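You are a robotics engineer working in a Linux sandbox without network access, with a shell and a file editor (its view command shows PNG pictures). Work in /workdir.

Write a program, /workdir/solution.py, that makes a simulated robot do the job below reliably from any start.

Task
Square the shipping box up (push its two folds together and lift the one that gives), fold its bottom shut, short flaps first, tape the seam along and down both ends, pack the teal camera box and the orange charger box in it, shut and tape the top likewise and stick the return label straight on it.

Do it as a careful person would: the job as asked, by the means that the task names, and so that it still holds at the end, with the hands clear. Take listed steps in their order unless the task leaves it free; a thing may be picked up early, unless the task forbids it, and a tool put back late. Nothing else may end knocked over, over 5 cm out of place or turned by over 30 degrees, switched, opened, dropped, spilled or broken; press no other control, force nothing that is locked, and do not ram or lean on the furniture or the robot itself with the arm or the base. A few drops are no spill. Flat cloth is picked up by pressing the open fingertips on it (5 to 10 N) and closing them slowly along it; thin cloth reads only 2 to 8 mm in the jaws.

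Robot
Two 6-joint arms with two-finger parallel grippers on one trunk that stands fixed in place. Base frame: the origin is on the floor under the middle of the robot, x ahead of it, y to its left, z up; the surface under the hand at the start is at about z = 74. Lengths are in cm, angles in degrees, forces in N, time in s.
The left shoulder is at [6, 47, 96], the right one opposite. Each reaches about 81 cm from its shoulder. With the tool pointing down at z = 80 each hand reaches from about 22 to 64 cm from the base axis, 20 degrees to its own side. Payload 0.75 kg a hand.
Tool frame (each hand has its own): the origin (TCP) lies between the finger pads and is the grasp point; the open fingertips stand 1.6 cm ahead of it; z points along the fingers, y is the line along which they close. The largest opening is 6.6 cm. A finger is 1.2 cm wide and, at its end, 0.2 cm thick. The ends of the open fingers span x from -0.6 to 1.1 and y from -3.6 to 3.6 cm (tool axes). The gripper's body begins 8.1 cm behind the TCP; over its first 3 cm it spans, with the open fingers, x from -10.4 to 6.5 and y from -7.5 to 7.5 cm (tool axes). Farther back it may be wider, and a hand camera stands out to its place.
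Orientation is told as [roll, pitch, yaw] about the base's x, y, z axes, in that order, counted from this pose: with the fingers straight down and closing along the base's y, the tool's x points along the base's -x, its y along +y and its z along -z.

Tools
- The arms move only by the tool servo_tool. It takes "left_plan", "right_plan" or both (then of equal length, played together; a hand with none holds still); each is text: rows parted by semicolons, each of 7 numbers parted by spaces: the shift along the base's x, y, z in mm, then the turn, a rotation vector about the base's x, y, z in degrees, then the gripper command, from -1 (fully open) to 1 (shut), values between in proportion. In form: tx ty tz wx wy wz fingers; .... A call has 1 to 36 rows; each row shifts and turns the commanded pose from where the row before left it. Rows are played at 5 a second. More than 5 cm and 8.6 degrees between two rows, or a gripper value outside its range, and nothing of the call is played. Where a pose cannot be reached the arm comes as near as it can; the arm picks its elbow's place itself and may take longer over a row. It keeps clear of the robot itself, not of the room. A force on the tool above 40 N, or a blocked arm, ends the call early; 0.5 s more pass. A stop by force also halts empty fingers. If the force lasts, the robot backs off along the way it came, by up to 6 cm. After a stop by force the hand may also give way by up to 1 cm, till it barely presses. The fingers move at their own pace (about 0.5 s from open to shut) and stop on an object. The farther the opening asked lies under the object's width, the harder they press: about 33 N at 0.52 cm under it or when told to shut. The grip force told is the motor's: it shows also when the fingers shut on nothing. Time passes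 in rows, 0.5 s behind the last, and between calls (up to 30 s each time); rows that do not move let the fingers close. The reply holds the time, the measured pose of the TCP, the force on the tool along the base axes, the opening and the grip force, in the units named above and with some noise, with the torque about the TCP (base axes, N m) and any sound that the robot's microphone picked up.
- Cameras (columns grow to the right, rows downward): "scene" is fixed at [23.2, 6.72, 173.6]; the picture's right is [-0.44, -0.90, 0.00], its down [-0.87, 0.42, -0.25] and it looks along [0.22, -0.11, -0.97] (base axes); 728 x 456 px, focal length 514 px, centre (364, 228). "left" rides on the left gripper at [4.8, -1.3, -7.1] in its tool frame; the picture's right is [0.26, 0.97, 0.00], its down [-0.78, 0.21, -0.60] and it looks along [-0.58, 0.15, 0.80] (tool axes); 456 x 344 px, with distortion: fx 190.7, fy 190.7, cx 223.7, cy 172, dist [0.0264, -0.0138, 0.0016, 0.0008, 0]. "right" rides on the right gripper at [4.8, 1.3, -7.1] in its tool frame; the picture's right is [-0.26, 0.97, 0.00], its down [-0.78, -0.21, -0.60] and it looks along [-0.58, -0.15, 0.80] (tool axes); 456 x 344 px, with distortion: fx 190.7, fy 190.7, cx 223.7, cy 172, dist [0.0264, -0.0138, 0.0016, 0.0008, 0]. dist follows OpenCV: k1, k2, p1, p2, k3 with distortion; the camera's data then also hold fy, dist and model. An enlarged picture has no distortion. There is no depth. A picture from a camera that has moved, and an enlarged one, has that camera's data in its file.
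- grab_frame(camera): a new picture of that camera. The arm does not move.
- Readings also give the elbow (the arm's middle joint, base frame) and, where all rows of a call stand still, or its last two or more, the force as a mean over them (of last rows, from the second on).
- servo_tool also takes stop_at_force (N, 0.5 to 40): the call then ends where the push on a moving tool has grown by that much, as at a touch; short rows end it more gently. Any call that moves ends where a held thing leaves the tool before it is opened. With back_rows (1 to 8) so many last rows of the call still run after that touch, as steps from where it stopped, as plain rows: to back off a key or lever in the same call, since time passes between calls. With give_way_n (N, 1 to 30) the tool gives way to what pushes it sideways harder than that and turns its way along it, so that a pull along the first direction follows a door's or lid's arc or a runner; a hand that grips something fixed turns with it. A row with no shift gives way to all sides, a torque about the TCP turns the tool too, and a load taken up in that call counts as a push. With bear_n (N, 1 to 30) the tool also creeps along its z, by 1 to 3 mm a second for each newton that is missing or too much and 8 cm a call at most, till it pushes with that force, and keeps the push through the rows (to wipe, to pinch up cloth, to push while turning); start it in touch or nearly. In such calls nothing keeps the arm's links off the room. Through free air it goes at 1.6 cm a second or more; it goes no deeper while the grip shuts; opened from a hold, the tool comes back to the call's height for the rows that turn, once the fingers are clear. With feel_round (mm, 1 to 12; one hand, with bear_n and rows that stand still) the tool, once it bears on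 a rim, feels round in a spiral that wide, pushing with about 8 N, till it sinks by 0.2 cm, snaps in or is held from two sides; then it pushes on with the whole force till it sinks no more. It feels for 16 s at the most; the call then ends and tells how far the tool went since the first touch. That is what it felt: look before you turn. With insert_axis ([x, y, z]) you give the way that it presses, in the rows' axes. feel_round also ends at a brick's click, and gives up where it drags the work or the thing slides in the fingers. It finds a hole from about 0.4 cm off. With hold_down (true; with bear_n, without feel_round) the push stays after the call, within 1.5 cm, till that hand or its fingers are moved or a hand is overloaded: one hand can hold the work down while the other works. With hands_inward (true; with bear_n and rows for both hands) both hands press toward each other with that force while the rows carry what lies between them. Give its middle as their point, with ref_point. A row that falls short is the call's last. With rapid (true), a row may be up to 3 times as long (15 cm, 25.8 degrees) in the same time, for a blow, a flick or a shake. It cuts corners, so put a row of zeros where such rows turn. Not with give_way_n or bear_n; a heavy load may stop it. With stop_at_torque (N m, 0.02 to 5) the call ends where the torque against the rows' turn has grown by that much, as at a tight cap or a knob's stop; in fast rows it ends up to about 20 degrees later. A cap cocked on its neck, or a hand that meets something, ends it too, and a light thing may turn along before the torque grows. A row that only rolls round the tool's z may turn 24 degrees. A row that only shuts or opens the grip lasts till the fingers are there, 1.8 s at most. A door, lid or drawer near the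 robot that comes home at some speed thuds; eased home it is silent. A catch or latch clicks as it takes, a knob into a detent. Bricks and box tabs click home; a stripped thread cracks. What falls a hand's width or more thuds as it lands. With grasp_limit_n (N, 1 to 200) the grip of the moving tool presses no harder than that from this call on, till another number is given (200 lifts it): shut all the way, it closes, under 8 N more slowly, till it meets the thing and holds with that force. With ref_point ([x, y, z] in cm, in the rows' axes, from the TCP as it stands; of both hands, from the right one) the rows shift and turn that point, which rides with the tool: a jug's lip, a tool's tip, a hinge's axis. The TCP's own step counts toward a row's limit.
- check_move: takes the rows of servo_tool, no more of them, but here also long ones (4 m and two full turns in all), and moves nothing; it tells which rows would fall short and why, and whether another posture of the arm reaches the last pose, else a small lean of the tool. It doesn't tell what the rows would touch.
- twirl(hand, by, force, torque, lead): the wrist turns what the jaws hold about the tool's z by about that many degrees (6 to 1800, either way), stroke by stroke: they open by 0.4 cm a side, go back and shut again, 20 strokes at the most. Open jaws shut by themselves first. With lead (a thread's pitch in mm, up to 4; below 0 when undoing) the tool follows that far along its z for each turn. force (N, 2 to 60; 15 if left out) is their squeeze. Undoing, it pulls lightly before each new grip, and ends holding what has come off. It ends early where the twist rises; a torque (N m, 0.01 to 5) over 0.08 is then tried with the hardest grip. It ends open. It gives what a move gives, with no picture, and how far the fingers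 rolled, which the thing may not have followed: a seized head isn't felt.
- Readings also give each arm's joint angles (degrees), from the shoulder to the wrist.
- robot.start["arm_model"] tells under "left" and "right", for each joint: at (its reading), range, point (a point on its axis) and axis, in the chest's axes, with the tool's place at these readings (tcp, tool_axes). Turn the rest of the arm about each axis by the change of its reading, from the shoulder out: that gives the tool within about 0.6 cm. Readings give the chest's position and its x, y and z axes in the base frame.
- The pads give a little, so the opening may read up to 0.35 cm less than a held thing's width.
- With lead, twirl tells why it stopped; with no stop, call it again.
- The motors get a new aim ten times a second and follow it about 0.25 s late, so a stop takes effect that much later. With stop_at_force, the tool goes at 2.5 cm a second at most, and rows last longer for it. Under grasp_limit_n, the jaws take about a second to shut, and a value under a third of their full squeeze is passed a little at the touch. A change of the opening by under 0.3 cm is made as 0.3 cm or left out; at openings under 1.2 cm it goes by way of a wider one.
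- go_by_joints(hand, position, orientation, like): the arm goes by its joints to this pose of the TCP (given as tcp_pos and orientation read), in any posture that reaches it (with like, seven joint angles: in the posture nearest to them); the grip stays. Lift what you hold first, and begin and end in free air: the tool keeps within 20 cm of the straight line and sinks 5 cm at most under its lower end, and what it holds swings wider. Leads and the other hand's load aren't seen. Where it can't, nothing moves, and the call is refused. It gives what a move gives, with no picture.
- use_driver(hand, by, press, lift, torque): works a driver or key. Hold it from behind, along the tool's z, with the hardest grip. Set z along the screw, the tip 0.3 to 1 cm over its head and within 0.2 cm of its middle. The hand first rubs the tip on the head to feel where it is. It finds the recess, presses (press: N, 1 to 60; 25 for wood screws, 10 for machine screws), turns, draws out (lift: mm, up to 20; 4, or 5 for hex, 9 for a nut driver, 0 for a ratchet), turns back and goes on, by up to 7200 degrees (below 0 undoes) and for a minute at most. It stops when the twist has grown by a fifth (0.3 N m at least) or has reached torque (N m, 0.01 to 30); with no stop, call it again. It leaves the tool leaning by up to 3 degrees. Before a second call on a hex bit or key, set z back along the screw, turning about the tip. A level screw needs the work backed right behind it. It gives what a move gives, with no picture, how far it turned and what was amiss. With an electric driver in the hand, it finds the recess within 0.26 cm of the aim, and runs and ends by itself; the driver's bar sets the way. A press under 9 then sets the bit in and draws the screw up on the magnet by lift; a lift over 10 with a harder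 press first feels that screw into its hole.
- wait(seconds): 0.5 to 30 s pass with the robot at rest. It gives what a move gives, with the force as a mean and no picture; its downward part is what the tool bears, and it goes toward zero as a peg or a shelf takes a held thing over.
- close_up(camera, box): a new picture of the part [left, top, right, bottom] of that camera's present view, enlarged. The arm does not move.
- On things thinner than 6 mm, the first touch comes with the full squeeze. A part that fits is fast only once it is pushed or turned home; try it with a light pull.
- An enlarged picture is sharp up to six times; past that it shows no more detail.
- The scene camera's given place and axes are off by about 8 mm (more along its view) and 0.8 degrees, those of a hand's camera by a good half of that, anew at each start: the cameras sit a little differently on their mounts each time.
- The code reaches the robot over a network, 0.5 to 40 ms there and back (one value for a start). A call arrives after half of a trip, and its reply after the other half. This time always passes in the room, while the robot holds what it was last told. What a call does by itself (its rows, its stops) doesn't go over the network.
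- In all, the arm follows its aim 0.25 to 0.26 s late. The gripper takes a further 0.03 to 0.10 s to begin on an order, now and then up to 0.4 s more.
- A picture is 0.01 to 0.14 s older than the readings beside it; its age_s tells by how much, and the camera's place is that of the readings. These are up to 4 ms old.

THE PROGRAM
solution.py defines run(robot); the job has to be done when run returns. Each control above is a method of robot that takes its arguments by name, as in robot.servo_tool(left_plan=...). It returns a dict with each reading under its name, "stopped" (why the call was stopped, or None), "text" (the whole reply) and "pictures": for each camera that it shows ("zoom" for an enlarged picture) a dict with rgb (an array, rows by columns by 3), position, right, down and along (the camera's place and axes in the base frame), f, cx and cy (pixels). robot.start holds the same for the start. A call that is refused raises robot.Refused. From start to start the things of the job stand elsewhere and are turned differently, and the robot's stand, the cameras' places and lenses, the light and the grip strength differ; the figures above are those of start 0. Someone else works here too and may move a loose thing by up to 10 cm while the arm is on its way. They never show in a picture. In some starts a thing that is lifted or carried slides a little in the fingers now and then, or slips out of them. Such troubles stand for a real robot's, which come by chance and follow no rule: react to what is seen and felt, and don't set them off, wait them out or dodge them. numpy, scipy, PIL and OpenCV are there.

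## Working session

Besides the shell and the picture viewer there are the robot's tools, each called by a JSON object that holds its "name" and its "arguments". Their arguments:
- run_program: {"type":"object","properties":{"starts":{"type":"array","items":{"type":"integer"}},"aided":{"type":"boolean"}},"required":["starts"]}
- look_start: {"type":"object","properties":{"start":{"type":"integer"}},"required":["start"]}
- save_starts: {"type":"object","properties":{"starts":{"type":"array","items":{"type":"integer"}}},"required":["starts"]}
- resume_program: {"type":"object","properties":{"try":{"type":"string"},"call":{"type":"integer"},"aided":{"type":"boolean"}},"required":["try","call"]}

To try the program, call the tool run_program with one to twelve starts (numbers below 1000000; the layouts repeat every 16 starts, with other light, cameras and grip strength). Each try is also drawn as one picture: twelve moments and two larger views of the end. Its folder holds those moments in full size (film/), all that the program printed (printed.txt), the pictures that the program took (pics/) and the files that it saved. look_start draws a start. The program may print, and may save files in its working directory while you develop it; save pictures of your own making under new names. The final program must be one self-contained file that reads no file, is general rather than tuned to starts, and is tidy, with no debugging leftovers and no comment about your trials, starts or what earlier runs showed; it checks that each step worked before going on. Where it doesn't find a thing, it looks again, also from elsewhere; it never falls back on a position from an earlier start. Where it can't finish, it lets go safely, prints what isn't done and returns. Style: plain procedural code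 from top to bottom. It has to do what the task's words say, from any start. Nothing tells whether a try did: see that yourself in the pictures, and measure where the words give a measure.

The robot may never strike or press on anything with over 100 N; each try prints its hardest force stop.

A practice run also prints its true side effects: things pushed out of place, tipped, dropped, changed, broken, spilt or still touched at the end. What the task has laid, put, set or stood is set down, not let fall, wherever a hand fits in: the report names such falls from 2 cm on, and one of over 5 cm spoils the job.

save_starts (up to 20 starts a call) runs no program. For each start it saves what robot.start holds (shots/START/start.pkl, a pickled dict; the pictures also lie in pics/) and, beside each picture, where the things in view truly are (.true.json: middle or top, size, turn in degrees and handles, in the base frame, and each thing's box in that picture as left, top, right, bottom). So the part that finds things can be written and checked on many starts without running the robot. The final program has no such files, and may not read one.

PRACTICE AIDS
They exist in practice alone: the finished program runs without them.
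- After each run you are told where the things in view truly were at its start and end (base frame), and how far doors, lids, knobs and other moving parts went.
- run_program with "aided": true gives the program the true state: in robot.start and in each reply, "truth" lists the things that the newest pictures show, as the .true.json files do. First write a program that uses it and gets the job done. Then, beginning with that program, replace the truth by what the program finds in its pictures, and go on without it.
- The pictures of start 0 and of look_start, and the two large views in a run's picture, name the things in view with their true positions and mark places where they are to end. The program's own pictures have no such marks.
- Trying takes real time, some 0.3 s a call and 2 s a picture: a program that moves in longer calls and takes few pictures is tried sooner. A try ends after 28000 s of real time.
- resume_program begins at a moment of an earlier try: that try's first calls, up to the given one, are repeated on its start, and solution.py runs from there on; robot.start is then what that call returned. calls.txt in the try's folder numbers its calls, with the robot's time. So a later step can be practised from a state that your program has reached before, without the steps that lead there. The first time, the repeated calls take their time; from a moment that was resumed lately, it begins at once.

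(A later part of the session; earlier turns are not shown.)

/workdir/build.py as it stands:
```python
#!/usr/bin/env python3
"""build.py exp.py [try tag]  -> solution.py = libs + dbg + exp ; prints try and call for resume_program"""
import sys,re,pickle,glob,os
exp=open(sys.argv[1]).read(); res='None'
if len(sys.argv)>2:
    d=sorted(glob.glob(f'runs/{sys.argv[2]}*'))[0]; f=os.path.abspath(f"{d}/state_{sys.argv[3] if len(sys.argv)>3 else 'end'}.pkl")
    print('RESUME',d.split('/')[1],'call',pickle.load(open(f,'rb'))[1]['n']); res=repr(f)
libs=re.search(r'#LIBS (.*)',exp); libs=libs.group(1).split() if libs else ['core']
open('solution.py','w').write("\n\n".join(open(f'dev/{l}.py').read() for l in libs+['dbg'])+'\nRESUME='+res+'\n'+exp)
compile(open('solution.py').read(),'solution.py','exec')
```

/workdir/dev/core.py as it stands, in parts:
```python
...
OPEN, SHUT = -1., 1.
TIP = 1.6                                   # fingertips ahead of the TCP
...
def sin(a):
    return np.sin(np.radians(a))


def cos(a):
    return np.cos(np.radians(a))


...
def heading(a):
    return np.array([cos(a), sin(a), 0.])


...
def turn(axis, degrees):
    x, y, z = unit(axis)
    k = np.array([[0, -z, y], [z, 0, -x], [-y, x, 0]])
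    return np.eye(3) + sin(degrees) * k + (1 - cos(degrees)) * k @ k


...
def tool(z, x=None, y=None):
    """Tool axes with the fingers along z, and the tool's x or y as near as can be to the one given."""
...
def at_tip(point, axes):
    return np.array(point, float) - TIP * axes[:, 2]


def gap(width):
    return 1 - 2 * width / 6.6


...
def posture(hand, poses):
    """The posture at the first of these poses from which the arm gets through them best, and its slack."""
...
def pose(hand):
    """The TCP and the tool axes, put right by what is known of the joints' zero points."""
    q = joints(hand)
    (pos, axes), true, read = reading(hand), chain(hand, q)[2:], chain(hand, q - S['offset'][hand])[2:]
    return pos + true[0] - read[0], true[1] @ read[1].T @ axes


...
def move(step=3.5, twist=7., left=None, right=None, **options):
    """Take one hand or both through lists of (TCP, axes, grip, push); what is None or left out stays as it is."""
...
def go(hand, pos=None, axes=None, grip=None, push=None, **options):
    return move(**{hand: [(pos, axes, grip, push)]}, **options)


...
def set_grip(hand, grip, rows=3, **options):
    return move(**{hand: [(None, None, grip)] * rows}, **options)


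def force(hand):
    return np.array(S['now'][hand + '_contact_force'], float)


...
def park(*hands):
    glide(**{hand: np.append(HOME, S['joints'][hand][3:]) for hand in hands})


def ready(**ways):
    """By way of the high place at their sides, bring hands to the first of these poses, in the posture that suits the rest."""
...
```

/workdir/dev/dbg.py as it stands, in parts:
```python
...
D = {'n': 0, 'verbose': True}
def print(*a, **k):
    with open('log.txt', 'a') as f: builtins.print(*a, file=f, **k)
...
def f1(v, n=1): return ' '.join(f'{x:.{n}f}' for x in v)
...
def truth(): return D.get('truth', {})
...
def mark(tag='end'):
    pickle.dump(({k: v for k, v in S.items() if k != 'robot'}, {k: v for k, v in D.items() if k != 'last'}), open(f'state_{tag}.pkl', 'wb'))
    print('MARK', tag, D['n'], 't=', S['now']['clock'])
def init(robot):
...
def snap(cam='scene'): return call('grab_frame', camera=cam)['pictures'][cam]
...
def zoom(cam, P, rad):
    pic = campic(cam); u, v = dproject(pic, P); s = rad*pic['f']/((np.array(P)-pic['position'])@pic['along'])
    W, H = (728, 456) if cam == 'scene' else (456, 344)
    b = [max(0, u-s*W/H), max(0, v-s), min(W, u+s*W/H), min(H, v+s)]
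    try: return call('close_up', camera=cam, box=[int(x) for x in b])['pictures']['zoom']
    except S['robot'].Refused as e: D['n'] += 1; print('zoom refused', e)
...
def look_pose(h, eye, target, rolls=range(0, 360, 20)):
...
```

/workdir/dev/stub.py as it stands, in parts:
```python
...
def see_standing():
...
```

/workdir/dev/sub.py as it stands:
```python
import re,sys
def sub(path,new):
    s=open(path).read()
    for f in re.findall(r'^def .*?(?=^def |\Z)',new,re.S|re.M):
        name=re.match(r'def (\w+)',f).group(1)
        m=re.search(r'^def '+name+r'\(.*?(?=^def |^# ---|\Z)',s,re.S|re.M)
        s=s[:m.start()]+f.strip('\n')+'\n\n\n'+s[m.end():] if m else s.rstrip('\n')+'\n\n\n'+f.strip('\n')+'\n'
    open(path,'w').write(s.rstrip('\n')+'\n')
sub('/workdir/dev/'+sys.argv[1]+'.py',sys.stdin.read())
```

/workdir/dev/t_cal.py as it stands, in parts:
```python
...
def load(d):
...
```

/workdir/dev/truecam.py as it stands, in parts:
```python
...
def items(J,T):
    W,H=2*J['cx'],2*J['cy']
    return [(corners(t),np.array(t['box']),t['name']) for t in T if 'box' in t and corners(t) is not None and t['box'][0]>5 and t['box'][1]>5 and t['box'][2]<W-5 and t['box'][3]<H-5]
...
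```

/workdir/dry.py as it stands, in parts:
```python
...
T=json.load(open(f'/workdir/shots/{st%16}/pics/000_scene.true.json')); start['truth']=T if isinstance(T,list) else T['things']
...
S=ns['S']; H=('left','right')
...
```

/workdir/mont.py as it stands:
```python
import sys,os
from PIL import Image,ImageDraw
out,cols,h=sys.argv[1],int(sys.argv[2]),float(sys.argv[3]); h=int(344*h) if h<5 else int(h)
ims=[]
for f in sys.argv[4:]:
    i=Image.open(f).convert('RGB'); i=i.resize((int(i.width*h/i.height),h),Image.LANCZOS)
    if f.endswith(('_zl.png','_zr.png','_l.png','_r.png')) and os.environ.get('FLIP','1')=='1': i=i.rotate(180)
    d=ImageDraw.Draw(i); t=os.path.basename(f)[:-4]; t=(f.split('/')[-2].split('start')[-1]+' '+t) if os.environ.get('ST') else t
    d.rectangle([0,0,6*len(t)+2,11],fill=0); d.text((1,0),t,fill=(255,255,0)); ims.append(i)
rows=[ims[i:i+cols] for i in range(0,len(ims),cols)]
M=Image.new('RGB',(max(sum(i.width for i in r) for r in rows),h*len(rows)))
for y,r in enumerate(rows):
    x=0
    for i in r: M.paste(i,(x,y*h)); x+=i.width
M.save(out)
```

{"name": "resume_program", "arguments": {"try": "096_start3", "call": 363, "aided": true}}

```text
start 3: the program ran to its end; ended at 864 s after 141 calls; force stops 0; side effects: none; picture: runs/099_start3/film.png
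truly, at the start (base frame, cm): shipping box middle [41.5, 0.0, 74.2], turned -70.0 degrees; teal camera box middle [47.2, 26.9, 76.1], turned -158.0 degrees; shipping box inside top [37.3, -1.5, 82.3], turned -70.0 degrees; orange charger box middle [33.0, 24.6, 75.7], turned 14.0 degrees; return label middle [61.4, 30.5, 81.5], turned -112.0 degrees; shipping box left bottom flap middle [32.3, -0.1, 74.8], turned to 0.0 degrees (shut 90.0, open 0.0); shipping box front bottom flap middle [32.9, -3.1, 74.2], turned to 0.0 degrees (shut 90.0, open 0.0); shipping box left wall middle [40.5, 2.8, 74.8], turned to 2.0 degrees (shut 90.0, open 0.0); shipping box back bottom flap middle [38.3, -18.2, 75.1], turned to 0.0 degrees (shut 90.0, open 0.0); shipping box back wall middle [46.9, -15.1, 75.1], turned to 178.0 degrees (shut 90.0, open 0.0); shipping box left top flap middle [48.7, 5.8, 74.8], turned to 0.0 degrees (shut 90.0, open 0.0); shipping box front top flap middle [50.1, 3.0, 74.2], turned to 0.0 degrees (shut 90.0, open 0.0); shipping box back top flap middle [55.5, -12.0, 75.1], turned to 0.0 degrees (shut 90.0, open 0.0); label feeder middle [63.8, 29.5, 77.7], turned -112.0 degrees
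truly, at the end (base frame, cm): shipping box middle [42.9, -19.2, 79.2], turned 174.0 degrees; teal camera box middle [37.8, -11.8, 76.8], turned 85.0 degrees; orange charger box middle [44.7, -11.5, 76.2], turned 84.0 degrees; return label middle [61.4, 30.5, 81.5], turned -112.0 degrees; shipping box front top flap middle [43.3, -15.1, 84.3], turned to 90.2 degrees (shut 90.0, open 0.0); red tape gun middle [51.6, -43.9, 76.9], turned 16.0 degrees; shipping box right top flap middle [36.8, -10.4, 83.9], turned to 90.0 degrees (shut 90.0, open 0.0); shipping box left top flap middle [51.0, -11.7, 83.9], turned to 90.8 degrees (shut 90.0, open 0.0); shipping box back top flap middle [44.5, -7.0, 84.3], turned to 90.3 degrees (shut 90.0, open 0.0); shipping box right wall middle [32.8, -9.9, 79.2], turned to 91.2 degrees (shut 90.0, open 0.0); shipping box left wall middle [55.0, -12.2, 79.2], turned to 91.2 degrees (shut 90.0, open 0.0); shipping box front bottom flap middle [43.3, -15.1, 74.2], turned to 90.0 degrees (shut 90.0, open 0.0)
truly, parts that move: shipping box left bottom flap turns from 90 (shut) to 0 (open) degrees: 0 at the start, 0 to 91.7 on the way, 89.7 at the end; shipping box front bottom flap turns from 90 (shut) to 0 (open) degrees: 0 at the start, 0 to 90.3 on the way, 90 at the end; shipping box left wall turns from 90 (shut) to 0 (open) degrees: 2 at the start, 2 to 91.2 on the way, 91.2 at the end; shipping box back bottom flap turns from 90 (shut) to 0 (open) degrees: 0 at the start, 0 to 90.3 on the way, 90 at the end; shipping box back wall turns from 90 (shut) to 0 (open) degrees: 178 at the start, 88.8 to 178 on the way, 88.8 at the end; shipping box left top flap turns from 90 (shut) to 0 (open) degrees: 0 at the start, 0 to 149.3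 on the way, 90.8 at the end; shipping box front top flap turns from 90 (shut) to 0 (open) degrees: 0 at the start, -24.8 to 90.8 on the way, 90.2 at the end; shipping box back top flap turns from 90 (shut) to 0 (open) degrees: 0 at the start, -34 to 90.3 on the way, 90.3 at the end
```

```bash
cd /workdir && ./l 099 150 | sed 's/bF=90 bK=90 bL=90 bR=90//'
```

```text
== 099_start3
[364] T c=41.8 -5.3 79.2 yaw=180 tilt=90 tF=-24 tK=-26 wK=89
left [39, 39, 38, 29]
right [39, 39, 41, 14]
resync right -0.3 -0.2 1.5 -0.7 1.8 0.3
[370] L p=35.8 13.5 89.6 e=0.3 0.0 0.4 eR=0 0 0 F=-4 7 2 w=0.24
[370] R p=43.0 -7.6 89.9 e=0.5 0.0 0.6 eR=0 -1 0 F=-6 -6 -0 w=0.28
[371] T c=42.1 -5.2 79.4 yaw=-180 tilt=90  tF=-24 tK=-24 wK=89 wL=91 wR=91
[372] L p=38.8 -0.2 89.7 e=0.2 0.1 0.4 eR=1 -0 0 F=-0 1 7 w=0.25
[372] R p=43.7 -22.1 89.6 e=0.3 -0.1 0.3 eR=0 -1 -0 F=4 1 5 w=0.26
[373] T c=42.9 -19.3 79.2 yaw=174 tilt=90  tF=-25 tK=-23 wK=89 wL=91 wR=91
MARK back 375 t= 637.0
[376] T c=42.9 -19.3 79.2 yaw=174 tilt=90 tF=-24 tK=-23
resync right 0.1 0.1 0.7 -0.5 1.1 -0.1
[382] L p=34.3 -7.4 91.4 e=-0.3 -0.4 0.4 eR=-1 -0 -1 F=-6 6 5 w=0.0
[382] R p=52.8 -10.7 90.4 e=0.1 -0.5 -0.8 eR=-0 1 -1 F=24 10 2 w=0.0
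[383] T c=42.9 -19.2 79.2 yaw=174 tilt=90  tF=-24 tK=-23 tL=36 tR=24 wK=89 wL=91 wR=91
[384] L p=36.9 -7.2 86.1 e=0.4 0.0 0.3 eR=-1 -1 -0 F=3 -8 6 w=0.0
[384] R p=50.3 -10.1 86.3 e=0.3 -0.6 0.2 eR=-0 -0 -1 F=-16 -11 2 w=0.0
[385] T c=42.8 -19.2 79.2 yaw=174 tilt=90  tF=-24 tK=-23 tL=85 tR=85 wK=89 wL=91 wR=91
[386] L p=36.1 -7.2 83.8 e=0.3 -0.1 0.6 eR=-0 -1 -0 F=3 -7 9 w=0.0
[386] R p=51.6 -9.5 80.5 e=-0.3 0.0 -0.6 eR=-0 0 0 F=18 14 2 w=0.0
[387] T c=42.8 -19.2 79.2 yaw=174 tilt=90  tF=-24 tK=-34 tL=149 tR=116 wK=89 wL=91 wR=91
[390] L p=36.1 -7.2 83.8 e=0.4 -0.1 0.5 eR=-1 -1 -1 F=2 -7 19 w=0.0
[390] R p=51.6 -10.0 97.4 e=-0.0 -0.1 0.4 eR=0 -0 0 F=-12 -8 -3 w=0.0
[391] T c=42.9 -19.2 79.2 yaw=174 tilt=90  tF=-24 tK=-26 tL=91 tR=116 wK=89 wL=91 wR=91
MARK short 391 t= 685.4
[396] T c=42.9 -19.2 79.2 yaw=174 tilt=90  tF=-24 tK=-26 tL=91 tR=116 wK=89 wL=91 wR=91
[397] L p=36.1 -7.2 83.8 e=0.4 -0.1 0.5 eR=-1 -1 -1 F=1 -3 20 w=0.0
[397] R p=40.7 -20.6 91.8 e=0.1 -0.2 0.0 eR=0 0 -0 F=0 -2 -7 w=0.0
[398] T c=42.9 -19.2 79.2 yaw=174 tilt=90  tF=4 tK=-26 tL=91 tR=116 wK=89 wL=91 wR=91
[399] L p=36.1 -7.2 83.8 e=0.4 -0.1 0.5 eR=-1 -1 -1 F=2 -4 17 w=0.0
[399] R p=43.4 -14.8 86.2 e=0.2 0.2 0.5 eR=0 -0 -0 F=-4 -1 15 w=0.0
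[400] T c=42.9 -19.2 79.2 yaw=174 tilt=90  tF=91 tK=-26 tL=96 tR=116 wK=89 wL=91 wR=91
MARK right 400 t= 708.8
[402] T c=42.9 -19.2 79.2 yaw=174 tilt=90  tF=90 tK=-26 tL=91 tR=90 wK=89 wL=91 wR=91
resync left -0.3 -0.0 0.8 0.9 0.7 -0.1
[410] T c=42.9 -19.2 79.2 yaw=174 tilt=90  tF=90 tK=-26 tL=91 tR=90 wK=89 wL=91 wR=91
[411] L p=42.8 -1.3 92.0 e=0.2 0.3 0.2 eR=-0 -0 1 F=-7 9 1 w=0.0
[411] R p=43.6 -14.7 86.2 e=0.4 0.3 0.6 eR=1 -0 -0 F=-1 1 15 w=0.0
[412] T c=42.9 -19.2 79.2 yaw=174 tilt=90  tF=90 tK=3 tL=91 tR=90 wK=89 wL=91 wR=91
[413] L p=38.2 -7.2 86.4 e=-0.4 -0.4 0.7 eR=-1 -0 0 F=3 -4 16 w=0.0
[413] R p=43.6 -14.7 86.2 e=0.4 0.3 0.6 eR=1 -0 -0 F=-2 1 15 w=0.0
[414] T c=42.9 -19.2 79.2 yaw=174 tilt=90  tF=90 tK=90 tL=91 tR=90 wK=89 wL=91 wR=91
MARK left 414 t= 740.0
[415] L p=37.8 -11.3 86.3 e=-0.3 -0.3 0.7 eR=-1 -1 0 F=-2 1 15 w=0.0
[415] R p=43.6 -14.7 86.2 e=0.4 0.3 0.6 eR=1 -0 -0 F=-0 -1 14 w=0.0
[416] T c=42.9 -19.2 79.2 yaw=174 tilt=90  tF=90 tK=84 tL=91 tR=90 wK=89 wL=91 wR=91
MARK shut 417 t= 746.5
[418] T c=42.9 -19.2 79.2 yaw=174 tilt=90  tF=90 tK=84 tL=91 tR=90 wK=89 wL=91 wR=91
[425] gun phi=-97 pry=-1 h=2.7 0.3 -0.3 roller=65.9 -45.6 76.9 w=2.17 F=4 0 8
[427] gun phi=-99 pry=-0 h=2.6 0.4 -0.2 roller=63.6 -45.5 76.9 w=2.17 F=2 -1 -9
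[429] gun phi=-96 pry=-0 h=2.6 0.5 -0.3 roller=59.6 -44.5 76.2 w=2.17 F=-10 2 -1
[431] gun phi=-95 pry=0 h=2.7 0.4 -0.2 roller=54.2 -41.3 75.4 w=2.17 F=1 -1 3
[433] gun phi=-95 pry=0 h=2.7 0.4 -0.1 roller=54.2 -41.1 87.3 w=2.17 F=2 -2 -10
MARK gun 433 t= 773.1
MARK beside 434 t= 778.1
[436] 0N 0 read -14.2 -0.0 -3.3 true -14.6 -0.2 7.0 Tz=0.13 psi=79 phi=-95.5 pry=-1 w=2.17 42.9 -19.2 90.0 
[438] 0N 0 read -13.0 0.0 -4.1 true -13.4 -0.2 6.2 Tz=0.15 psi=79 phi=-95.5 pry=-0 w=2.17 42.9 -19.2 90.0 
[440] 4N 0 read -11.8 -0.1 -4.0 true -12.7 -0.0 6.2 Tz=-0.45 psi=79 phi=-95.0 pry=1 w=2.17 42.9 -19.2 90.0 
[442] 4N 3 read -11.6 -0.1 -4.0 true -12.5 -0.0 6.2 Tz=-0.88 psi=80 phi=-94.9 pry=2 w=2.19 42.9 -19.2 90.0 rip
[444] 4N 6 read -11.9 0.0 -4.4 true -12.7 0.1 5.7 Tz=-0.83 psi=79 phi=-94.7 pry=4 w=2.25 42.9 -19.2 90.0 
[446] 4N 7 read -11.8 -0.1 -3.4 true -12.7 0.2 6.7 Tz=-0.76 psi=80 phi=-94.3 pry=6 w=2.27 42.9 -19.2 90.0 
[448] 4N 8 read -11.8 -0.0 -1.5 true -12.6 0.4 8.7 Tz=-0.83 psi=80 phi=-93.8 pry=6 w=2.28 42.9 -19.2 90.0 rip, rip
[450] 4N 9 read -11.8 -0.0 -0.0 true -12.6 0.4 10.1 Tz=-0.86 psi=80 phi=-93.8 pry=7 w=2.30 42.9 -19.2 90.0 
[452] 3N 0 read -11.5 0.2 0.2 true -12.7 0.8 10.2 Tz=0.00 psi=79 phi=-93.7 pry=1 w=2.18 42.9 -19.2 90.0 
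[454] 0N 0 read -7.9 0.0 3.5 true -8.6 0.6 13.5 Tz=0.06 psi=78 phi=-93.6 pry=1 w=2.17 42.9 -19.2 90.0 
[456] 7N 0 read -7.6 -0.2 1.8 true -8.3 0.5 11.8 Tz=0.12 psi=78 phi=-93.3 pry=1 w=2.17 42.9 -19.2 90.0 rip
[458] 8N 0 read -5.6 -0.1 1.8 true -6.4 0.6 11.7 Tz=-0.13 psi=77 phi=-93.4 pry=1 w=2.17 42.9 -19.2 90.0 rip
MARK aside 459 t= 803.4
[461] 8N 0 read -2.1 -0.1 1.7 true -2.7 0.6 11.7 Tz=-0.16 psi=72 phi=-93.2 pry=0 w=2.17 42.9 -19.2 90.0 rip, rip
[463] 8N 0 read 2.1 -0.1 1.7 true 1.4 0.4 11.8 Tz=-0.24 psi=65 phi=-93.8 pry=0 w=2.17 42.8 -19.2 90.0 rip, rip
[465] 8N 0 read 6.2 -0.0 1.7 true 5.3 0.5 11.8 Tz=-0.28 psi=53 phi=-93.9 pry=0 w=2.17 42.8 -19.2 90.0 rip, rip
[467] 8N 0 read 10.0 0.0 1.6 true 9.1 0.3 11.8 Tz=-0.31 psi=40 phi=-94.6 pry=0 w=2.17 42.8 -19.2 90.0 rip, rip
MARK top 467 t= 817.6
[469] 7N 0 read 10.5 -0.0 1.6 true 9.6 0.5 11.8 Tz=-0.33 psi=40 phi=-94.0 pry=-0 w=2.17 42.8 -19.2 90.0 rip
[471] 7N 0 read 11.1 0.1 1.6 true 10.1 0.4 11.9 Tz=-0.43 psi=39 phi=-94.6 pry=0 w=2.17 42.8 -19.2 90.0 
[473] 7N 0 read 11.6 0.1 1.5 true 10.6 0.6 11.9 Tz=-0.41 psi=39 phi=-94.0 pry=0 w=2.17 42.8 -19.2 90.0 
[475] 7N 0 read 13.4 -0.2 0.5 true 12.7 0.3 10.5 Tz=0.19 psi=44 phi=-94.1 pry=-1 w=2.17 42.8 -19.2 90.0 
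[477] 0N 0 read 13.4 0.7 -0.8 true 12.7 1.1 9.1 Tz=0.39 psi=37 phi=-94.4 pry=-1 w=2.17 42.8 -19.2 90.0 
[479] 4N 0 read 13.4 0.3 -1.7 true 12.7 0.5 8.3 Tz=0.84 psi=39 phi=-95.0 pry=-4 w=2.23 42.8 -19.2 90.0 
[481] 4N -3 read 13.3 0.1 -1.8 true 12.6 0.4 8.0 Tz=0.93 psi=39 phi=-94.8 pry=-6 w=2.28 42.9 -19.2 90.0 
[483] 4N -7 read 13.4 0.0 -1.9 true 12.6 0.3 8.0 Tz=0.95 psi=39 phi=-94.8 pry=-8 w=2.34 42.9 -19.2 90.0 
[485] 4N -10 read 13.6 -0.0 -2.0 true 12.6 0.5 7.9 Tz=0.98 psi=39 phi=-94.3 pry=-11 w=2.44 42.9 -19.2 90.0 rip
[487] 4N -13 read 13.5 0.1 -3.3 true 12.7 0.5 6.4 Tz=1.16 psi=39 phi=-94.5 pry=-14 w=2.49 42.9 -19.2 90.0 rip
[488] >> heard: snap, rip
[489] 4N -14 read 13.5 0.0 -4.8 true 12.6 0.7 5.0 Tz=1.29 psi=39 phi=-93.9 pry=-14 w=2.51 42.9 -19.2 90.0 snap, rip
MARK down 489 t= 832.5
[491] 4N -13 read 13.5 0.1 -4.9 true 12.7 0.9 4.8 Tz=0.97 psi=44 phi=-93.5 pry=-15 w=2.53 42.9 -19.2 90.0 
[492] >> heard: snap
[493] 4N -13 read 13.4 0.1 -4.8 true 12.7 0.9 4.9 Tz=0.94 psi=48 phi=-93.3 pry=-14 w=2.53 42.9 -19.2 90.0 snap
MARK taped 494 t= 840.1
[498] gun phi=-97 pry=0 h=2.1 0.2 -0.4 roller=66.4 -44.7 76.9 w=2.18 F=0 0 7
[503] T c=42.9 -19.2 79.2 yaw=174 tilt=90 bF=90 tF=90 tK=90 tL=91 tR=90 wL=91 wR=91
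(array([ 43.75, -11.09,  74.  ]), array([-0.99,  0.1 ,  0.  ]), array([ 0.1 ,  0.99, -0.  ]))
MARK done 503 t= 864.0
```

```bash
cd /workdir && cat > dev/e44.py <<'E'
#LIBS core stub steps
def exp(robot):
    init(robot)
    c, u, v = see_standing()
    for h,eye,t in (('left',c+24*u+9*v+16*Z,c+11.2*u+6*Z),('right',c-22*u-14*v+16*Z,c-11.2*u+6*Z)):
        p,R=look_pose(h,eye,t); print(h,posture(h,[(p,R)]))
        if posture(h,[(p,R)])[1]<0: continue
        ready(**{h:[(p+8*Z,R),(p,R)]}); go(h,p,R,OPEN); snap(h); zoom(h,t,8); park(h)
E
python3 build.py dev/e44.py 099 done && python3 dry.py 3 | head
```

```text
RESUME 099_start3 call 503
left (array([ 74.24,  34.15,  82.94, -15.62,  46.66,  27.48]), np.float64(35.8515999042487))
resync left -0.2 0.3 0.8 0.2 1.2 -0.4
right (array([  17.44,   50.66,   53.26,   28.83,   72.  , -140.65]), np.float64(19.336088968916457))
resync right -0.4 0.1 0.6 -0.6 0.9 -0.5

dry t= 28
```

```bash
cd /workdir && ls runs/099_start3/*z*png
```

```text
runs/099_start3/p504_zs.png
```

{"name": "resume_program", "arguments": {"try": "099_start3", "call": 503, "aided": true}}

```text
start 3: the program ran to its end; ended at 894 s after 16 calls; force stops 0; side effects: none; picture: runs/100_start3/film.png
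truly, at the start (base frame, cm): shipping box middle [41.5, 0.0, 74.2], turned -70.0 degrees; teal camera box middle [47.2, 26.9, 76.1], turned -158.0 degrees; shipping box inside top [37.3, -1.5, 82.3], turned -70.0 degrees; orange charger box middle [33.0, 24.6, 75.7], turned 14.0 degrees; return label middle [61.4, 30.5, 81.5], turned -112.0 degrees; shipping box left bottom flap middle [32.3, -0.1, 74.8], turned to 0.0 degrees (shut 90.0, open 0.0); shipping box front bottom flap middle [32.9, -3.1, 74.2], turned to 0.0 degrees (shut 90.0, open 0.0); shipping box left wall middle [40.5, 2.8, 74.8], turned to 2.0 degrees (shut 90.0, open 0.0); shipping box back bottom flap middle [38.3, -18.2, 75.1], turned to 0.0 degrees (shut 90.0, open 0.0); shipping box back wall middle [46.9, -15.1, 75.1], turned to 178.0 degrees (shut 90.0, open 0.0); shipping box left top flap middle [48.7, 5.8, 74.8], turned to 0.0 degrees (shut 90.0, open 0.0); shipping box front top flap middle [50.1, 3.0, 74.2], turned to 0.0 degrees (shut 90.0, open 0.0); shipping box back top flap middle [55.5, -12.0, 75.1], turned to 0.0 degrees (shut 90.0, open 0.0); label feeder middle [63.8, 29.5, 77.7], turned -112.0 degrees
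truly, at the end (base frame, cm): shipping box middle [42.9, -19.2, 79.2], turned 174.0 degrees; orange charger box middle [44.7, -11.5, 76.2], turned 84.0 degrees; return label middle [61.4, 30.5, 81.5], turned -112.0 degrees; shipping box front top flap middle [43.3, -15.1, 84.3], turned to 90.2 degrees (shut 90.0, open 0.0); shipping box right top flap middle [36.8, -10.4, 83.9], turned to 90.0 degrees (shut 90.0, open 0.0); shipping box left top flap middle [51.0, -11.7, 83.9], turned to 90.8 degrees (shut 90.0, open 0.0); shipping box back top flap middle [44.5, -7.0, 84.3], turned to 90.3 degrees (shut 90.0, open 0.0); shipping box right wall middle [32.8, -9.9, 79.2], turned to 91.2 degrees (shut 90.0, open 0.0); shipping box left wall middle [55.0, -12.2, 79.2], turned to 91.2 degrees (shut 90.0, open 0.0); label feeder middle [63.8, 29.5, 77.7], turned -112.0 degrees
truly, parts that move: shipping box left bottom flap turns from 90 (shut) to 0 (open) degrees: 0 at the start, 0 to 90 on the way, 89.7 at the end; shipping box front bottom flap turns from 90 (shut) to 0 (open) degrees: 0 at the start, 0 to 90.3 on the way, 90 at the end; shipping box left wall turns from 90 (shut) to 0 (open) degrees: 2 at the start, 2 to 91.2 on the way, 91.2 at the end; shipping box back bottom flap turns from 90 (shut) to 0 (open) degrees: 0 at the start, 0 to 90.2 on the way, 90 at the end; shipping box back wall turns from 90 (shut) to 0 (open) degrees: 178 at the start, 88.8 to 178 on the way, 88.8 at the end; shipping box left top flap turns from 90 (shut) to 0 (open) degrees: 0 at the start, 0 to 149.3 on the way, 90.8 at the end; shipping box front top flap turns from 90 (shut) to 0 (open) degrees: 0 at the start, -24.8 to 90.8 on the way, 90.2 at the end; shipping box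 back top flap turns from 90 (shut) to 0 (open) degrees: 0 at the start, -34 to 90.3 on the way, 90.3 at the end
```

```bash
cd /workdir && ./l 100; python3 mont.py pics/m.png 3 1 runs/099_start3/p504_zs.png runs/100_start3/p*_z*.png
```

```text
== 100_start3
[504] T c=42.9 -19.2 79.2 yaw=174 tilt=90 bF=90 tF=90 tK=90 tL=91 tR=90 wL=91 wR=91
left (array([ 72.3 ,  35.2 ,  81.02, -14.7 ,  47.04,  24.88]), np.float64(34.79651662222381))
right (array([  14.86,   48.35,   61.28, -139.74,  -60.81,   13.54]), np.float64(21.653476501571916))
resync right -0.1 0.0 1.0 -0.7 1.0 -0.0
```

View /workdir/pics/m.png

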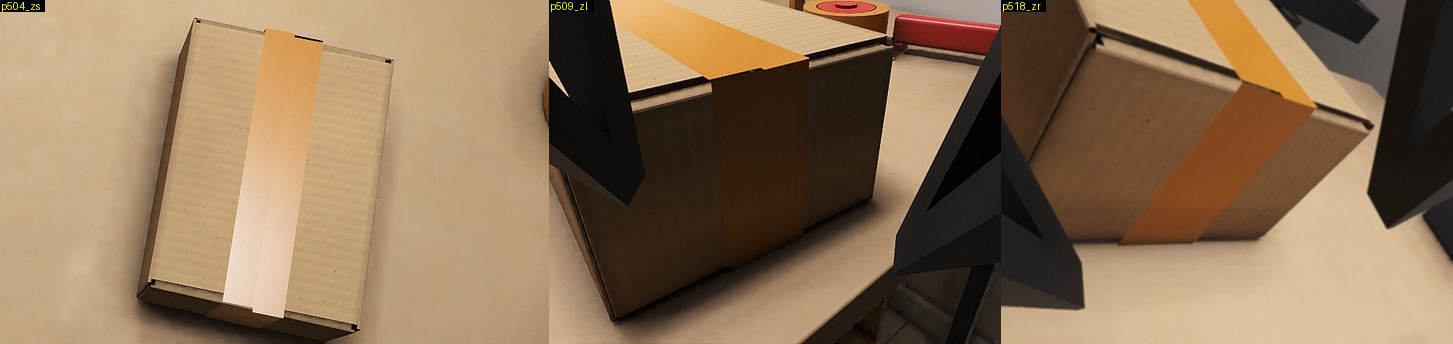

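```bash
cd /workdir && cat > dev/e44.py <<'E'
#LIBS core stub steps
def exp(robot):
    init(robot)
    snap(); T=truth(); print(T['return label']); print(T['label feeder']); print([ (k,v) for k,v in T.items() if 'goal' in str(v).lower()])
    g=np.array(T['return label']['centre']); a=heading(T['return label']['yaw']); b=np.cross(Z,a)
    zoom('scene',g,10); zoom('scene',np.array([72,-20,80]),9)
    h='left'
    for eye,t in ((g-16*b+13*a+3*Z,g-4*b),(g-24*b-1*Z,g-5*b)):
        p,R=look_pose(h,eye,t); print(h,posture(h,[(p,R)]))
        if posture(h,[(p,R)])[1]<0: continue
        ready(**{h:[(p+8*Z,R),(p,R)]}); go(h,p,R,OPEN); zoom(h,t,7); park(h)
E
python3 build.py dev/e44.py 099 done && python3 dry.py 3 | head
```

```text
RESUME 099_start3 call 503
{'name': 'return label', 'centre': [61.4, 30.5, 81.5], 'size': [7.6, 11.4, 0.0], 'yaw': -112.0, 'tilt': 0, 'foot_top_z': [81.4, 81.6]}
Traceback (most recent call last):
File "solution.py", line 907, in run
try: exp(robot)
File "solution.py", line 941, in exp
snap(); T=truth(); print(T['return label']); print(T['label feeder']); print([ (k,v) for k,v in T.items() if 'goal' in str(v).lower()])
KeyError: 'label feeder'

dry t= 0
```

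{"name": "resume_program", "arguments": {"try": "099_start3", "call": 503, "aided": true}}

```text
start 3: the program ran to its end; ended at 864 s after 1 calls; force stops 0; side effects: none; picture: runs/101_start3/film.png
truly, at the start (base frame, cm): shipping box middle [41.5, 0.0, 74.2], turned -70.0 degrees; teal camera box middle [47.2, 26.9, 76.1], turned -158.0 degrees; shipping box inside top [37.3, -1.5, 82.3], turned -70.0 degrees; orange charger box middle [33.0, 24.6, 75.7], turned 14.0 degrees; return label middle [61.4, 30.5, 81.5], turned -112.0 degrees; shipping box left bottom flap middle [32.3, -0.1, 74.8], turned to 0.0 degrees (shut 90.0, open 0.0); shipping box front bottom flap middle [32.9, -3.1, 74.2], turned to 0.0 degrees (shut 90.0, open 0.0); shipping box left wall middle [40.5, 2.8, 74.8], turned to 2.0 degrees (shut 90.0, open 0.0); shipping box back bottom flap middle [38.3, -18.2, 75.1], turned to 0.0 degrees (shut 90.0, open 0.0); shipping box back wall middle [46.9, -15.1, 75.1], turned to 178.0 degrees (shut 90.0, open 0.0); shipping box left top flap middle [48.7, 5.8, 74.8], turned to 0.0 degrees (shut 90.0, open 0.0); shipping box front top flap middle [50.1, 3.0, 74.2], turned to 0.0 degrees (shut 90.0, open 0.0); shipping box back top flap middle [55.5, -12.0, 75.1], turned to 0.0 degrees (shut 90.0, open 0.0); label feeder middle [63.8, 29.5, 77.7], turned -112.0 degrees
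truly, at the end (base frame, cm): shipping box middle [42.9, -19.2, 79.2], turned 174.0 degrees; return label middle [61.4, 30.5, 81.5], turned -112.0 degrees; shipping box front top flap middle [43.3, -15.1, 84.3], turned to 90.2 degrees (shut 90.0, open 0.0); red tape gun middle [51.6, -43.9, 76.9], turned 16.0 degrees; shipping box right top flap middle [36.8, -10.4, 83.9], turned to 90.0 degrees (shut 90.0, open 0.0); shipping box left top flap middle [51.0, -11.7, 83.9], turned to 90.8 degrees (shut 90.0, open 0.0); shipping box back top flap middle [44.5, -7.0, 84.3], turned to 90.3 degrees (shut 90.0, open 0.0); shipping box right wall middle [32.8, -9.9, 79.2], turned to 91.2 degrees (shut 90.0, open 0.0); shipping box left wall middle [55.0, -12.2, 79.2], turned to 91.2 degrees (shut 90.0, open 0.0)
truly, parts that move: shipping box left bottom flap turns from 90 (shut) to 0 (open) degrees: 0 at the start, 0 to 0 on the way, 0 at the end; shipping box front bottom flap turns from 90 (shut) to 0 (open) degrees: 0 at the start, 0 to 0 on the way, 0 at the end; shipping box left wall turns from 90 (shut) to 0 (open) degrees: 2 at the start, 2 to 91.2 on the way, 91.2 at the end; shipping box back bottom flap turns from 90 (shut) to 0 (open) degrees: 0 at the start, 0 to 0 on the way, 0 at the end; shipping box back wall turns from 90 (shut) to 0 (open) degrees: 178 at the start, 178 to 178 on the way, 178 at the end; shipping box left top flap turns from 90 (shut) to 0 (open) degrees: 0 at the start, 0 to 90.8 on the way, 90.8 at the end; shipping box front top flap turns from 90 (shut) to 0 (open) degrees: 0 at the start, 0 to 90.2 on the way, 90.2 at the end; shipping box back top flap turns from 90 (shut) to 0 (open) degrees: 0 at the start, 0 to 90.3 on the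 way, 90.3 at the end
```

```bash
cd /workdir && ./l 101 400; python3 mont.py pics/m.png 2 1 runs/101_start3/p*_z*.png
```

```text
== 101_start3
{'name': 'return label', 'centre': [61.4, 30.5, 81.5], 'size': [7.6, 11.4, 0.0], 'yaw': -112.0, 'tilt': 0, 'foot_top_z': [81.4, 81.6]}
Traceback (most recent call last):
File "solution.py", line 907, in run
try: exp(robot)
File "solution.py", line 941, in exp
snap(); T=truth(); print(T['return label']); print(T['label feeder']); print([ (k,v) for k,v in T.items() if 'goal' in str(v).lower()])
KeyError: 'label feeder'Traceback (most recent call last):
  File "/workdir/mont.py", line 6, in <module>
    i=Image.open(f).convert('RGB'); i=i.resize((int(i.width*h/i.height),h),Image.LANCZOS)
      ~~~~~~~~~~^^^
    fp = builtins.open(filename, "rb")
FileNotFoundError: [Errno 2] No such file or directory: 'runs/101_start3/p*_z*.png'
```

View /workdir/pics/m.png

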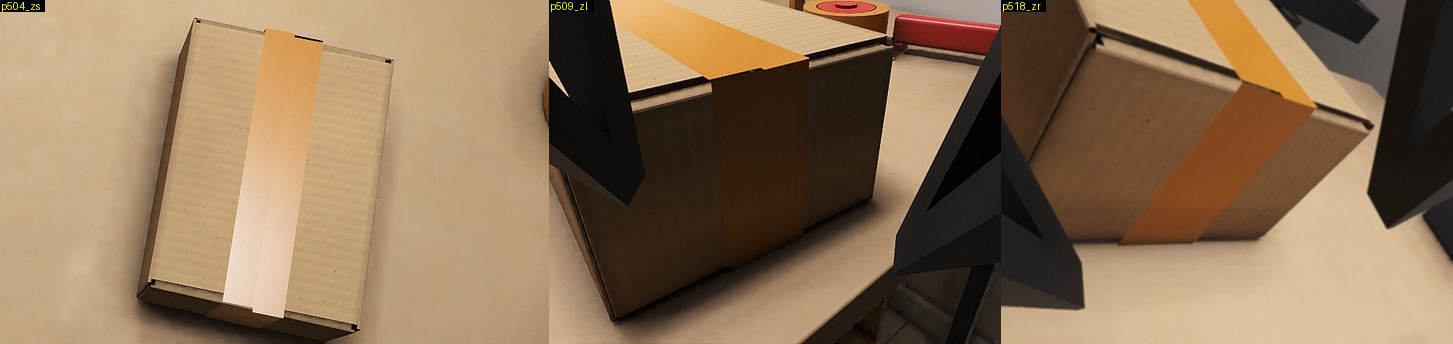

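```bash
cd /workdir && sed -i "s/ print(T\['label feeder'\]);//" dev/e44.py && python3 build.py dev/e44.py 099 done && python3 dry.py 3 | head
```

```text
RESUME 099_start3 call 503
{'name': 'return label', 'centre': [61.4, 30.5, 81.5], 'size': [7.6, 11.4, 0.0], 'yaw': -112.0, 'tilt': 0, 'foot_top_z': [81.4, 81.6]}
left (array([ 38.77,  28.53, 109.31, 113.17, -42.53, -78.67]), np.float64(41.47364743344437))
resync left -0.4 0.2 1.0 0.1 1.3 -0.1
left (array([ 10.06,  24.95, 139.32, -14.86, -40.86, -10.19]), np.float64(38.68182476889211))
resync left -0.9 0.2 1.2 0.5 1.8 0.2

dry t= 29
```

{"name": "resume_program", "arguments": {"try": "099_start3", "call": 503, "aided": true}}

```text
start 3: the program ran to its end; ended at 891 s after 17 calls; force stops 0; side effects: none; picture: runs/102_start3/film.png
truly, at the start (base frame, cm): shipping box middle [41.5, 0.0, 74.2], turned -70.0 degrees; teal camera box middle [47.2, 26.9, 76.1], turned -158.0 degrees; shipping box inside top [37.3, -1.5, 82.3], turned -70.0 degrees; orange charger box middle [33.0, 24.6, 75.7], turned 14.0 degrees; return label middle [61.4, 30.5, 81.5], turned -112.0 degrees; shipping box left bottom flap middle [32.3, -0.1, 74.8], turned to 0.0 degrees (shut 90.0, open 0.0); shipping box front bottom flap middle [32.9, -3.1, 74.2], turned to 0.0 degrees (shut 90.0, open 0.0); shipping box left wall middle [40.5, 2.8, 74.8], turned to 2.0 degrees (shut 90.0, open 0.0); shipping box back bottom flap middle [38.3, -18.2, 75.1], turned to 0.0 degrees (shut 90.0, open 0.0); shipping box back wall middle [46.9, -15.1, 75.1], turned to 178.0 degrees (shut 90.0, open 0.0); shipping box left top flap middle [48.7, 5.8, 74.8], turned to 0.0 degrees (shut 90.0, open 0.0); shipping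 box front top flap middle [50.1, 3.0, 74.2], turned to 0.0 degrees (shut 90.0, open 0.0); shipping box back top flap middle [55.5, -12.0, 75.1], turned to 0.0 degrees (shut 90.0, open 0.0); label feeder middle [63.8, 29.5, 77.7], turned -112.0 degrees
truly, at the end (base frame, cm): shipping box middle [42.9, -19.2, 79.2], turned 174.0 degrees; return label middle [61.4, 30.5, 81.5], turned -112.0 degrees; shipping box front top flap middle [43.3, -15.1, 84.3], turned to 90.2 degrees (shut 90.0, open 0.0); red tape gun middle [51.6, -43.9, 76.9], turned 16.0 degrees; shipping box right top flap middle [36.8, -10.4, 83.9], turned to 90.0 degrees (shut 90.0, open 0.0); shipping box left top flap middle [51.0, -11.7, 83.9], turned to 90.8 degrees (shut 90.0, open 0.0); shipping box back top flap middle [44.5, -7.0, 84.3], turned to 90.3 degrees (shut 90.0, open 0.0); shipping box right wall middle [32.8, -9.9, 79.2], turned to 91.2 degrees (shut 90.0, open 0.0); shipping box left wall middle [55.0, -12.2, 79.2], turned to 91.2 degrees (shut 90.0, open 0.0)
truly, parts that move: shipping box left bottom flap turns from 90 (shut) to 0 (open) degrees: 0 at the start, 0 to 0 on the way, 0 at the end; shipping box front bottom flap turns from 90 (shut) to 0 (open) degrees: 0 at the start, 0 to 0 on the way, 0 at the end; shipping box left wall turns from 90 (shut) to 0 (open) degrees: 2 at the start, 2 to 91.2 on the way, 91.2 at the end; shipping box back bottom flap turns from 90 (shut) to 0 (open) degrees: 0 at the start, 0 to 0 on the way, 0 at the end; shipping box back wall turns from 90 (shut) to 0 (open) degrees: 178 at the start, 88.8 to 178 on the way, 88.8 at the end; shipping box left top flap turns from 90 (shut) to 0 (open) degrees: 0 at the start, 0 to 90.8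 on the way, 90.8 at the end; shipping box front top flap turns from 90 (shut) to 0 (open) degrees: 0 at the start, 0 to 90.2 on the way, 90.2 at the end; shipping box back top flap turns from 90 (shut) to 0 (open) degrees: 0 at the start, 0 to 90.3 on the way, 90.3 at the end
```

```bash
cd /workdir && ./l 102 400; python3 mont.py pics/m.png 2 1 runs/102_start3/p*_z*.png
```

```text
== 102_start3
{'name': 'return label', 'centre': [61.4, 30.5, 81.5], 'size': [7.6, 11.4, 0.0], 'yaw': -112.0, 'tilt': 0, 'foot_top_z': [81.4, 81.6]}
[]
left (array([ 38.77,  28.53, 109.31, 113.17, -42.53, -78.67]), np.float64(41.47364743344437))
left (array([ 10.06,  24.95, 139.32, -14.86, -40.86, -10.19]), np.float64(38.68182476889211))
```

View /workdir/pics/m.png

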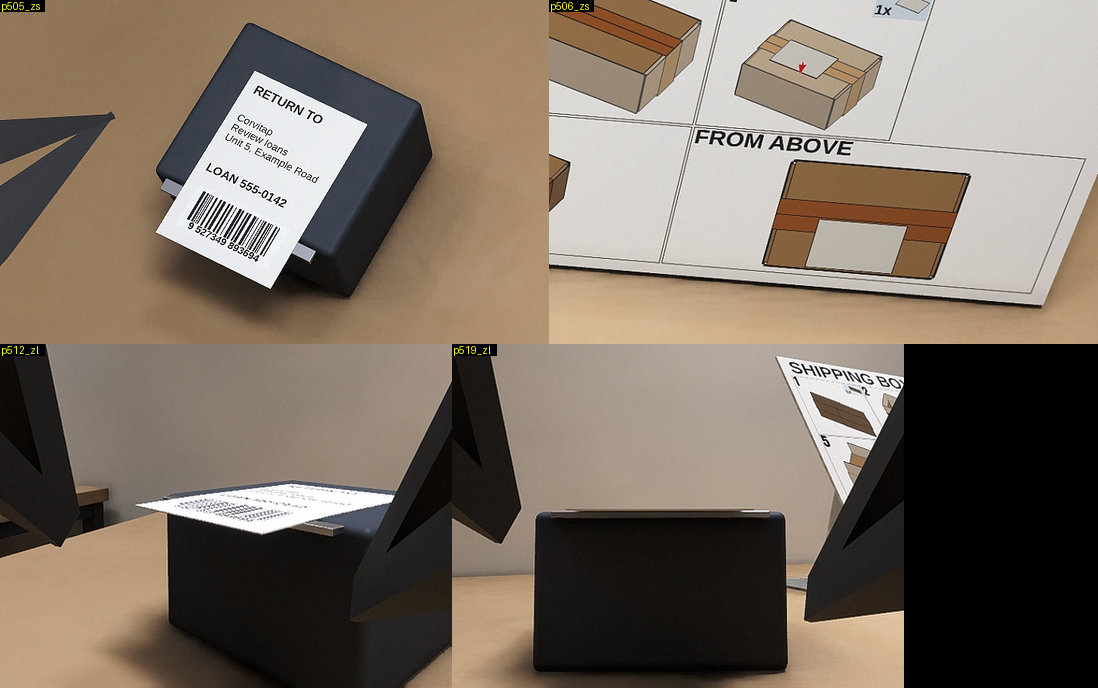

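```bash
cd /workdir && python3 - <<'E'
import cv2
a=cv2.imread('runs/102_start3/film.png'); print(a.shape)
cv2.imwrite('pics/m.png',cv2.resize(a[600:1000,0:640],None,fx=1.6,fy=1.6))
E
grep -il goal shots/3/pics/* ; python3 -c "
import json;print(json.load(open('/workdir/shots/3/pics/000_scene.true.json'))[:5] if isinstance(json.load(open('/workdir/shots/3/pics/000_scene.true.json')),list) else list(json.load(open('/workdir/shots/3/pics/000_scene.true.json')).keys()))" | cut -c1-900
```

```text
(1000, 1280, 3)
['time_s', 'things']
```

View /workdir/pics/m.png

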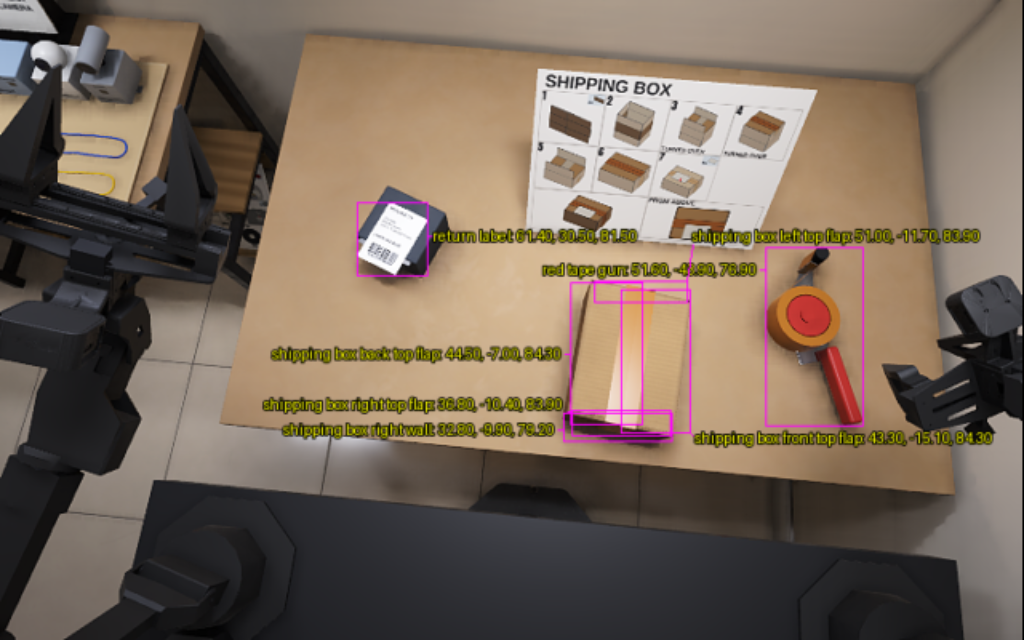

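```bash
cd /workdir && python3 dev/sub.py stub <<'E'
def see_label():
    snap(); t = D['all']['return label']
    return np.array(t['centre']), np.cross(Z, heading(t['yaw']))
E
python3 dev/sub.py steps <<'E'
def holding_label(tip, along, tilt, roll):
    """The left hand's pose with its fingertips at tip on a label that leaves them toward along, sloping down by tilt."""
    ahead = along * cos(tilt) - Z * sin(tilt)
    normal = along * sin(tilt) + Z * cos(tilt)
    axes = tool(turn(normal, -24) @ ahead, y=roll * normal)
    return at_tip(tip, axes), axes
E
cat > dev/e45.py <<'E'
#LIBS core stub steps
def lab():
    snap(); t=truth().get('return label'); p,R=pose('left')
    print(f"[{D['n']}] label", t and (t['centre'],t['yaw'],t['tilt'],t['size'],t['foot_top_z']), 'tip',f1(p+TIP*R[:,2]),'w',S['now']['left_width'],f1(force('left'),0),S['now'].get('heard'))
def exp(robot):
    init(robot)
    c, u, v = see_standing()
    g, b = see_label(); tip = g - 4.1*b
    def way(roll):
        return [holding_label(tip-7*b+8*Z,b,25,roll),holding_label(tip-4*b,b,25,roll),holding_label(tip,b,25,roll),holding_label(tip-6*b+14*Z,b,25,roll),
                holding_label(c+4.1*u-4*v+22*Z,-u,25,roll),holding_label(c+4.1*u-4*v+11*Z,-u,38,roll)]
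    roll=max((1,-1),key=lambda r:posture('left',way(r))[1]); print([posture('left',way(r)) for r in (1,-1)]); S['roll']=roll
    w=way(roll); ready(left=w)
    move(left=[(*w[1],gap(3.5))],step=2); move(left=[w[2]],step=.6); lab(); zoom('left',tip,6); mark('at')
    set_grip('left',SHUT,4); lab(); zoom('scene',g,10); mark('pinched')
    for back,up in ((0,1),(.5,2.5),(1,4.5),(1.5,7),(2,10),(6,14)):
        move(left=[holding_label(tip-back*b+up*Z,b,25,roll)],step=.4); lab(); zoom('scene',g+up/2*Z,10)
    mark('up')
    p,R=look_pose('right',c-26*v+20*Z,c-4*v+14*Z); ready(right=[(p+8*Z,R),(p,R)]); go('right',p,R,OPEN)
    move(left=[w[4]],step=1.5,twist=4); lab(); zoom('right',c-4*v+17*Z,9); zoom('scene',c+15*Z,13); mark('over')
E
python3 build.py dev/e45.py 099 done && SS='[(43.8,-11.1,174)]' python3 dry.py 3 | head
```

```text
RESUME 099_start3 call 503
resync left -0.8 0.1 0.9 0.6 1.2 0.4
MARK at 513 t= 13.899999999999986
MARK pinched 516 t= 15.199999999999983
MARK up 534 t= 26.799999999999955
resync right -0.3 0.1 0.9 -0.8 1.5 -0.1
MARK over 542 t= 42.600000000000065

dry t= 43
```

{"name": "resume_program", "arguments": {"try": "099_start3", "call": 503, "aided": true}}

```text
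start 3: the program ran to its end; ended at 907 s after 39 calls; force stops 0; side effects: return label is still touched; picture: runs/103_start3/film.png
truly, at the start (base frame, cm): shipping box middle [41.5, 0.0, 74.2], turned -70.0 degrees; teal camera box middle [47.2, 26.9, 76.1], turned -158.0 degrees; shipping box inside top [37.3, -1.5, 82.3], turned -70.0 degrees; orange charger box middle [33.0, 24.6, 75.7], turned 14.0 degrees; return label middle [61.4, 30.5, 81.5], turned -112.0 degrees; shipping box left bottom flap middle [32.3, -0.1, 74.8], turned to 0.0 degrees (shut 90.0, open 0.0); shipping box front bottom flap middle [32.9, -3.1, 74.2], turned to 0.0 degrees (shut 90.0, open 0.0); shipping box left wall middle [40.5, 2.8, 74.8], turned to 2.0 degrees (shut 90.0, open 0.0); shipping box back bottom flap middle [38.3, -18.2, 75.1], turned to 0.0 degrees (shut 90.0, open 0.0); shipping box back wall middle [46.9, -15.1, 75.1], turned to 178.0 degrees (shut 90.0, open 0.0); shipping box left top flap middle [48.7, 5.8, 74.8], turned to 0.0 degrees (shut 90.0, open 0.0); shipping box front top flap middle [50.1, 3.0, 74.2], turned to 0.0 degrees (shut 90.0, open 0.0); shipping box back top flap middle [55.5, -12.0, 75.1], turned to 0.0 degrees (shut 90.0, open 0.0); label feeder middle [63.8, 29.5, 77.7], turned -112.0 degrees
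truly, at the end (base frame, cm): shipping box middle [42.9, -19.2, 79.2], turned 174.0 degrees; return label middle [42.0, -14.7, 93.8], turned -96.0 degrees; shipping box right top flap middle [36.8, -10.4, 83.9], turned to 90.0 degrees (shut 90.0, open 0.0); shipping box front top flap middle [43.3, -15.1, 84.3], turned to 90.2 degrees (shut 90.0, open 0.0); shipping box back top flap middle [44.5, -7.0, 84.3], turned to 90.3 degrees (shut 90.0, open 0.0); shipping box right wall middle [32.8, -9.9, 79.2], turned to 91.2 degrees (shut 90.0, open 0.0); shipping box left top flap middle [51.0, -11.7, 83.9], turned to 90.8 degrees (shut 90.0, open 0.0); shipping box front bottom flap middle [43.3, -15.1, 74.2], turned to 90.0 degrees (shut 90.0, open 0.0); shipping box back wall middle [44.9, -2.9, 79.2], turned to 88.8 degrees (shut 90.0, open 0.0); red tape gun middle [51.6, -43.9, 76.9], turned 16.0 degrees; shipping box left wall middle [55.0, -12.2, 79.2], turned to 91.2 degrees (shut 90.0, open 0.0); shipping box leaflet middle [77.7, -13.2, 87.3], turned -90.0 degrees
truly, parts that move: shipping box left bottom flap turns from 90 (shut) to 0 (open) degrees: 0 at the start, 0 to 0 on the way, 0 at the end; shipping box front bottom flap turns from 90 (shut) to 0 (open) degrees: 0 at the start, 0 to 90 on the way, 90 at the end; shipping box left wall turns from 90 (shut) to 0 (open) degrees: 2 at the start, 2 to 91.2 on the way, 91.2 at the end; shipping box back bottom flap turns from 90 (shut) to 0 (open) degrees: 0 at the start, 0 to 0 on the way, 0 at the end; shipping box back wall turns from 90 (shut) to 0 (open) degrees: 178 at the start, 88.8 to 178 on the way, 88.8 at the end; shipping box left top flap turns from 90 (shut) to 0 (open) degrees: 0 at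 the start, 0 to 90.8 on the way, 90.8 at the end; shipping box front top flap turns from 90 (shut) to 0 (open) degrees: 0 at the start, 0 to 90.2 on the way, 90.2 at the end; shipping box back top flap turns from 90 (shut) to 0 (open) degrees: 0 at the start, 0 to 90.3 on the way, 90.3 at the end
```

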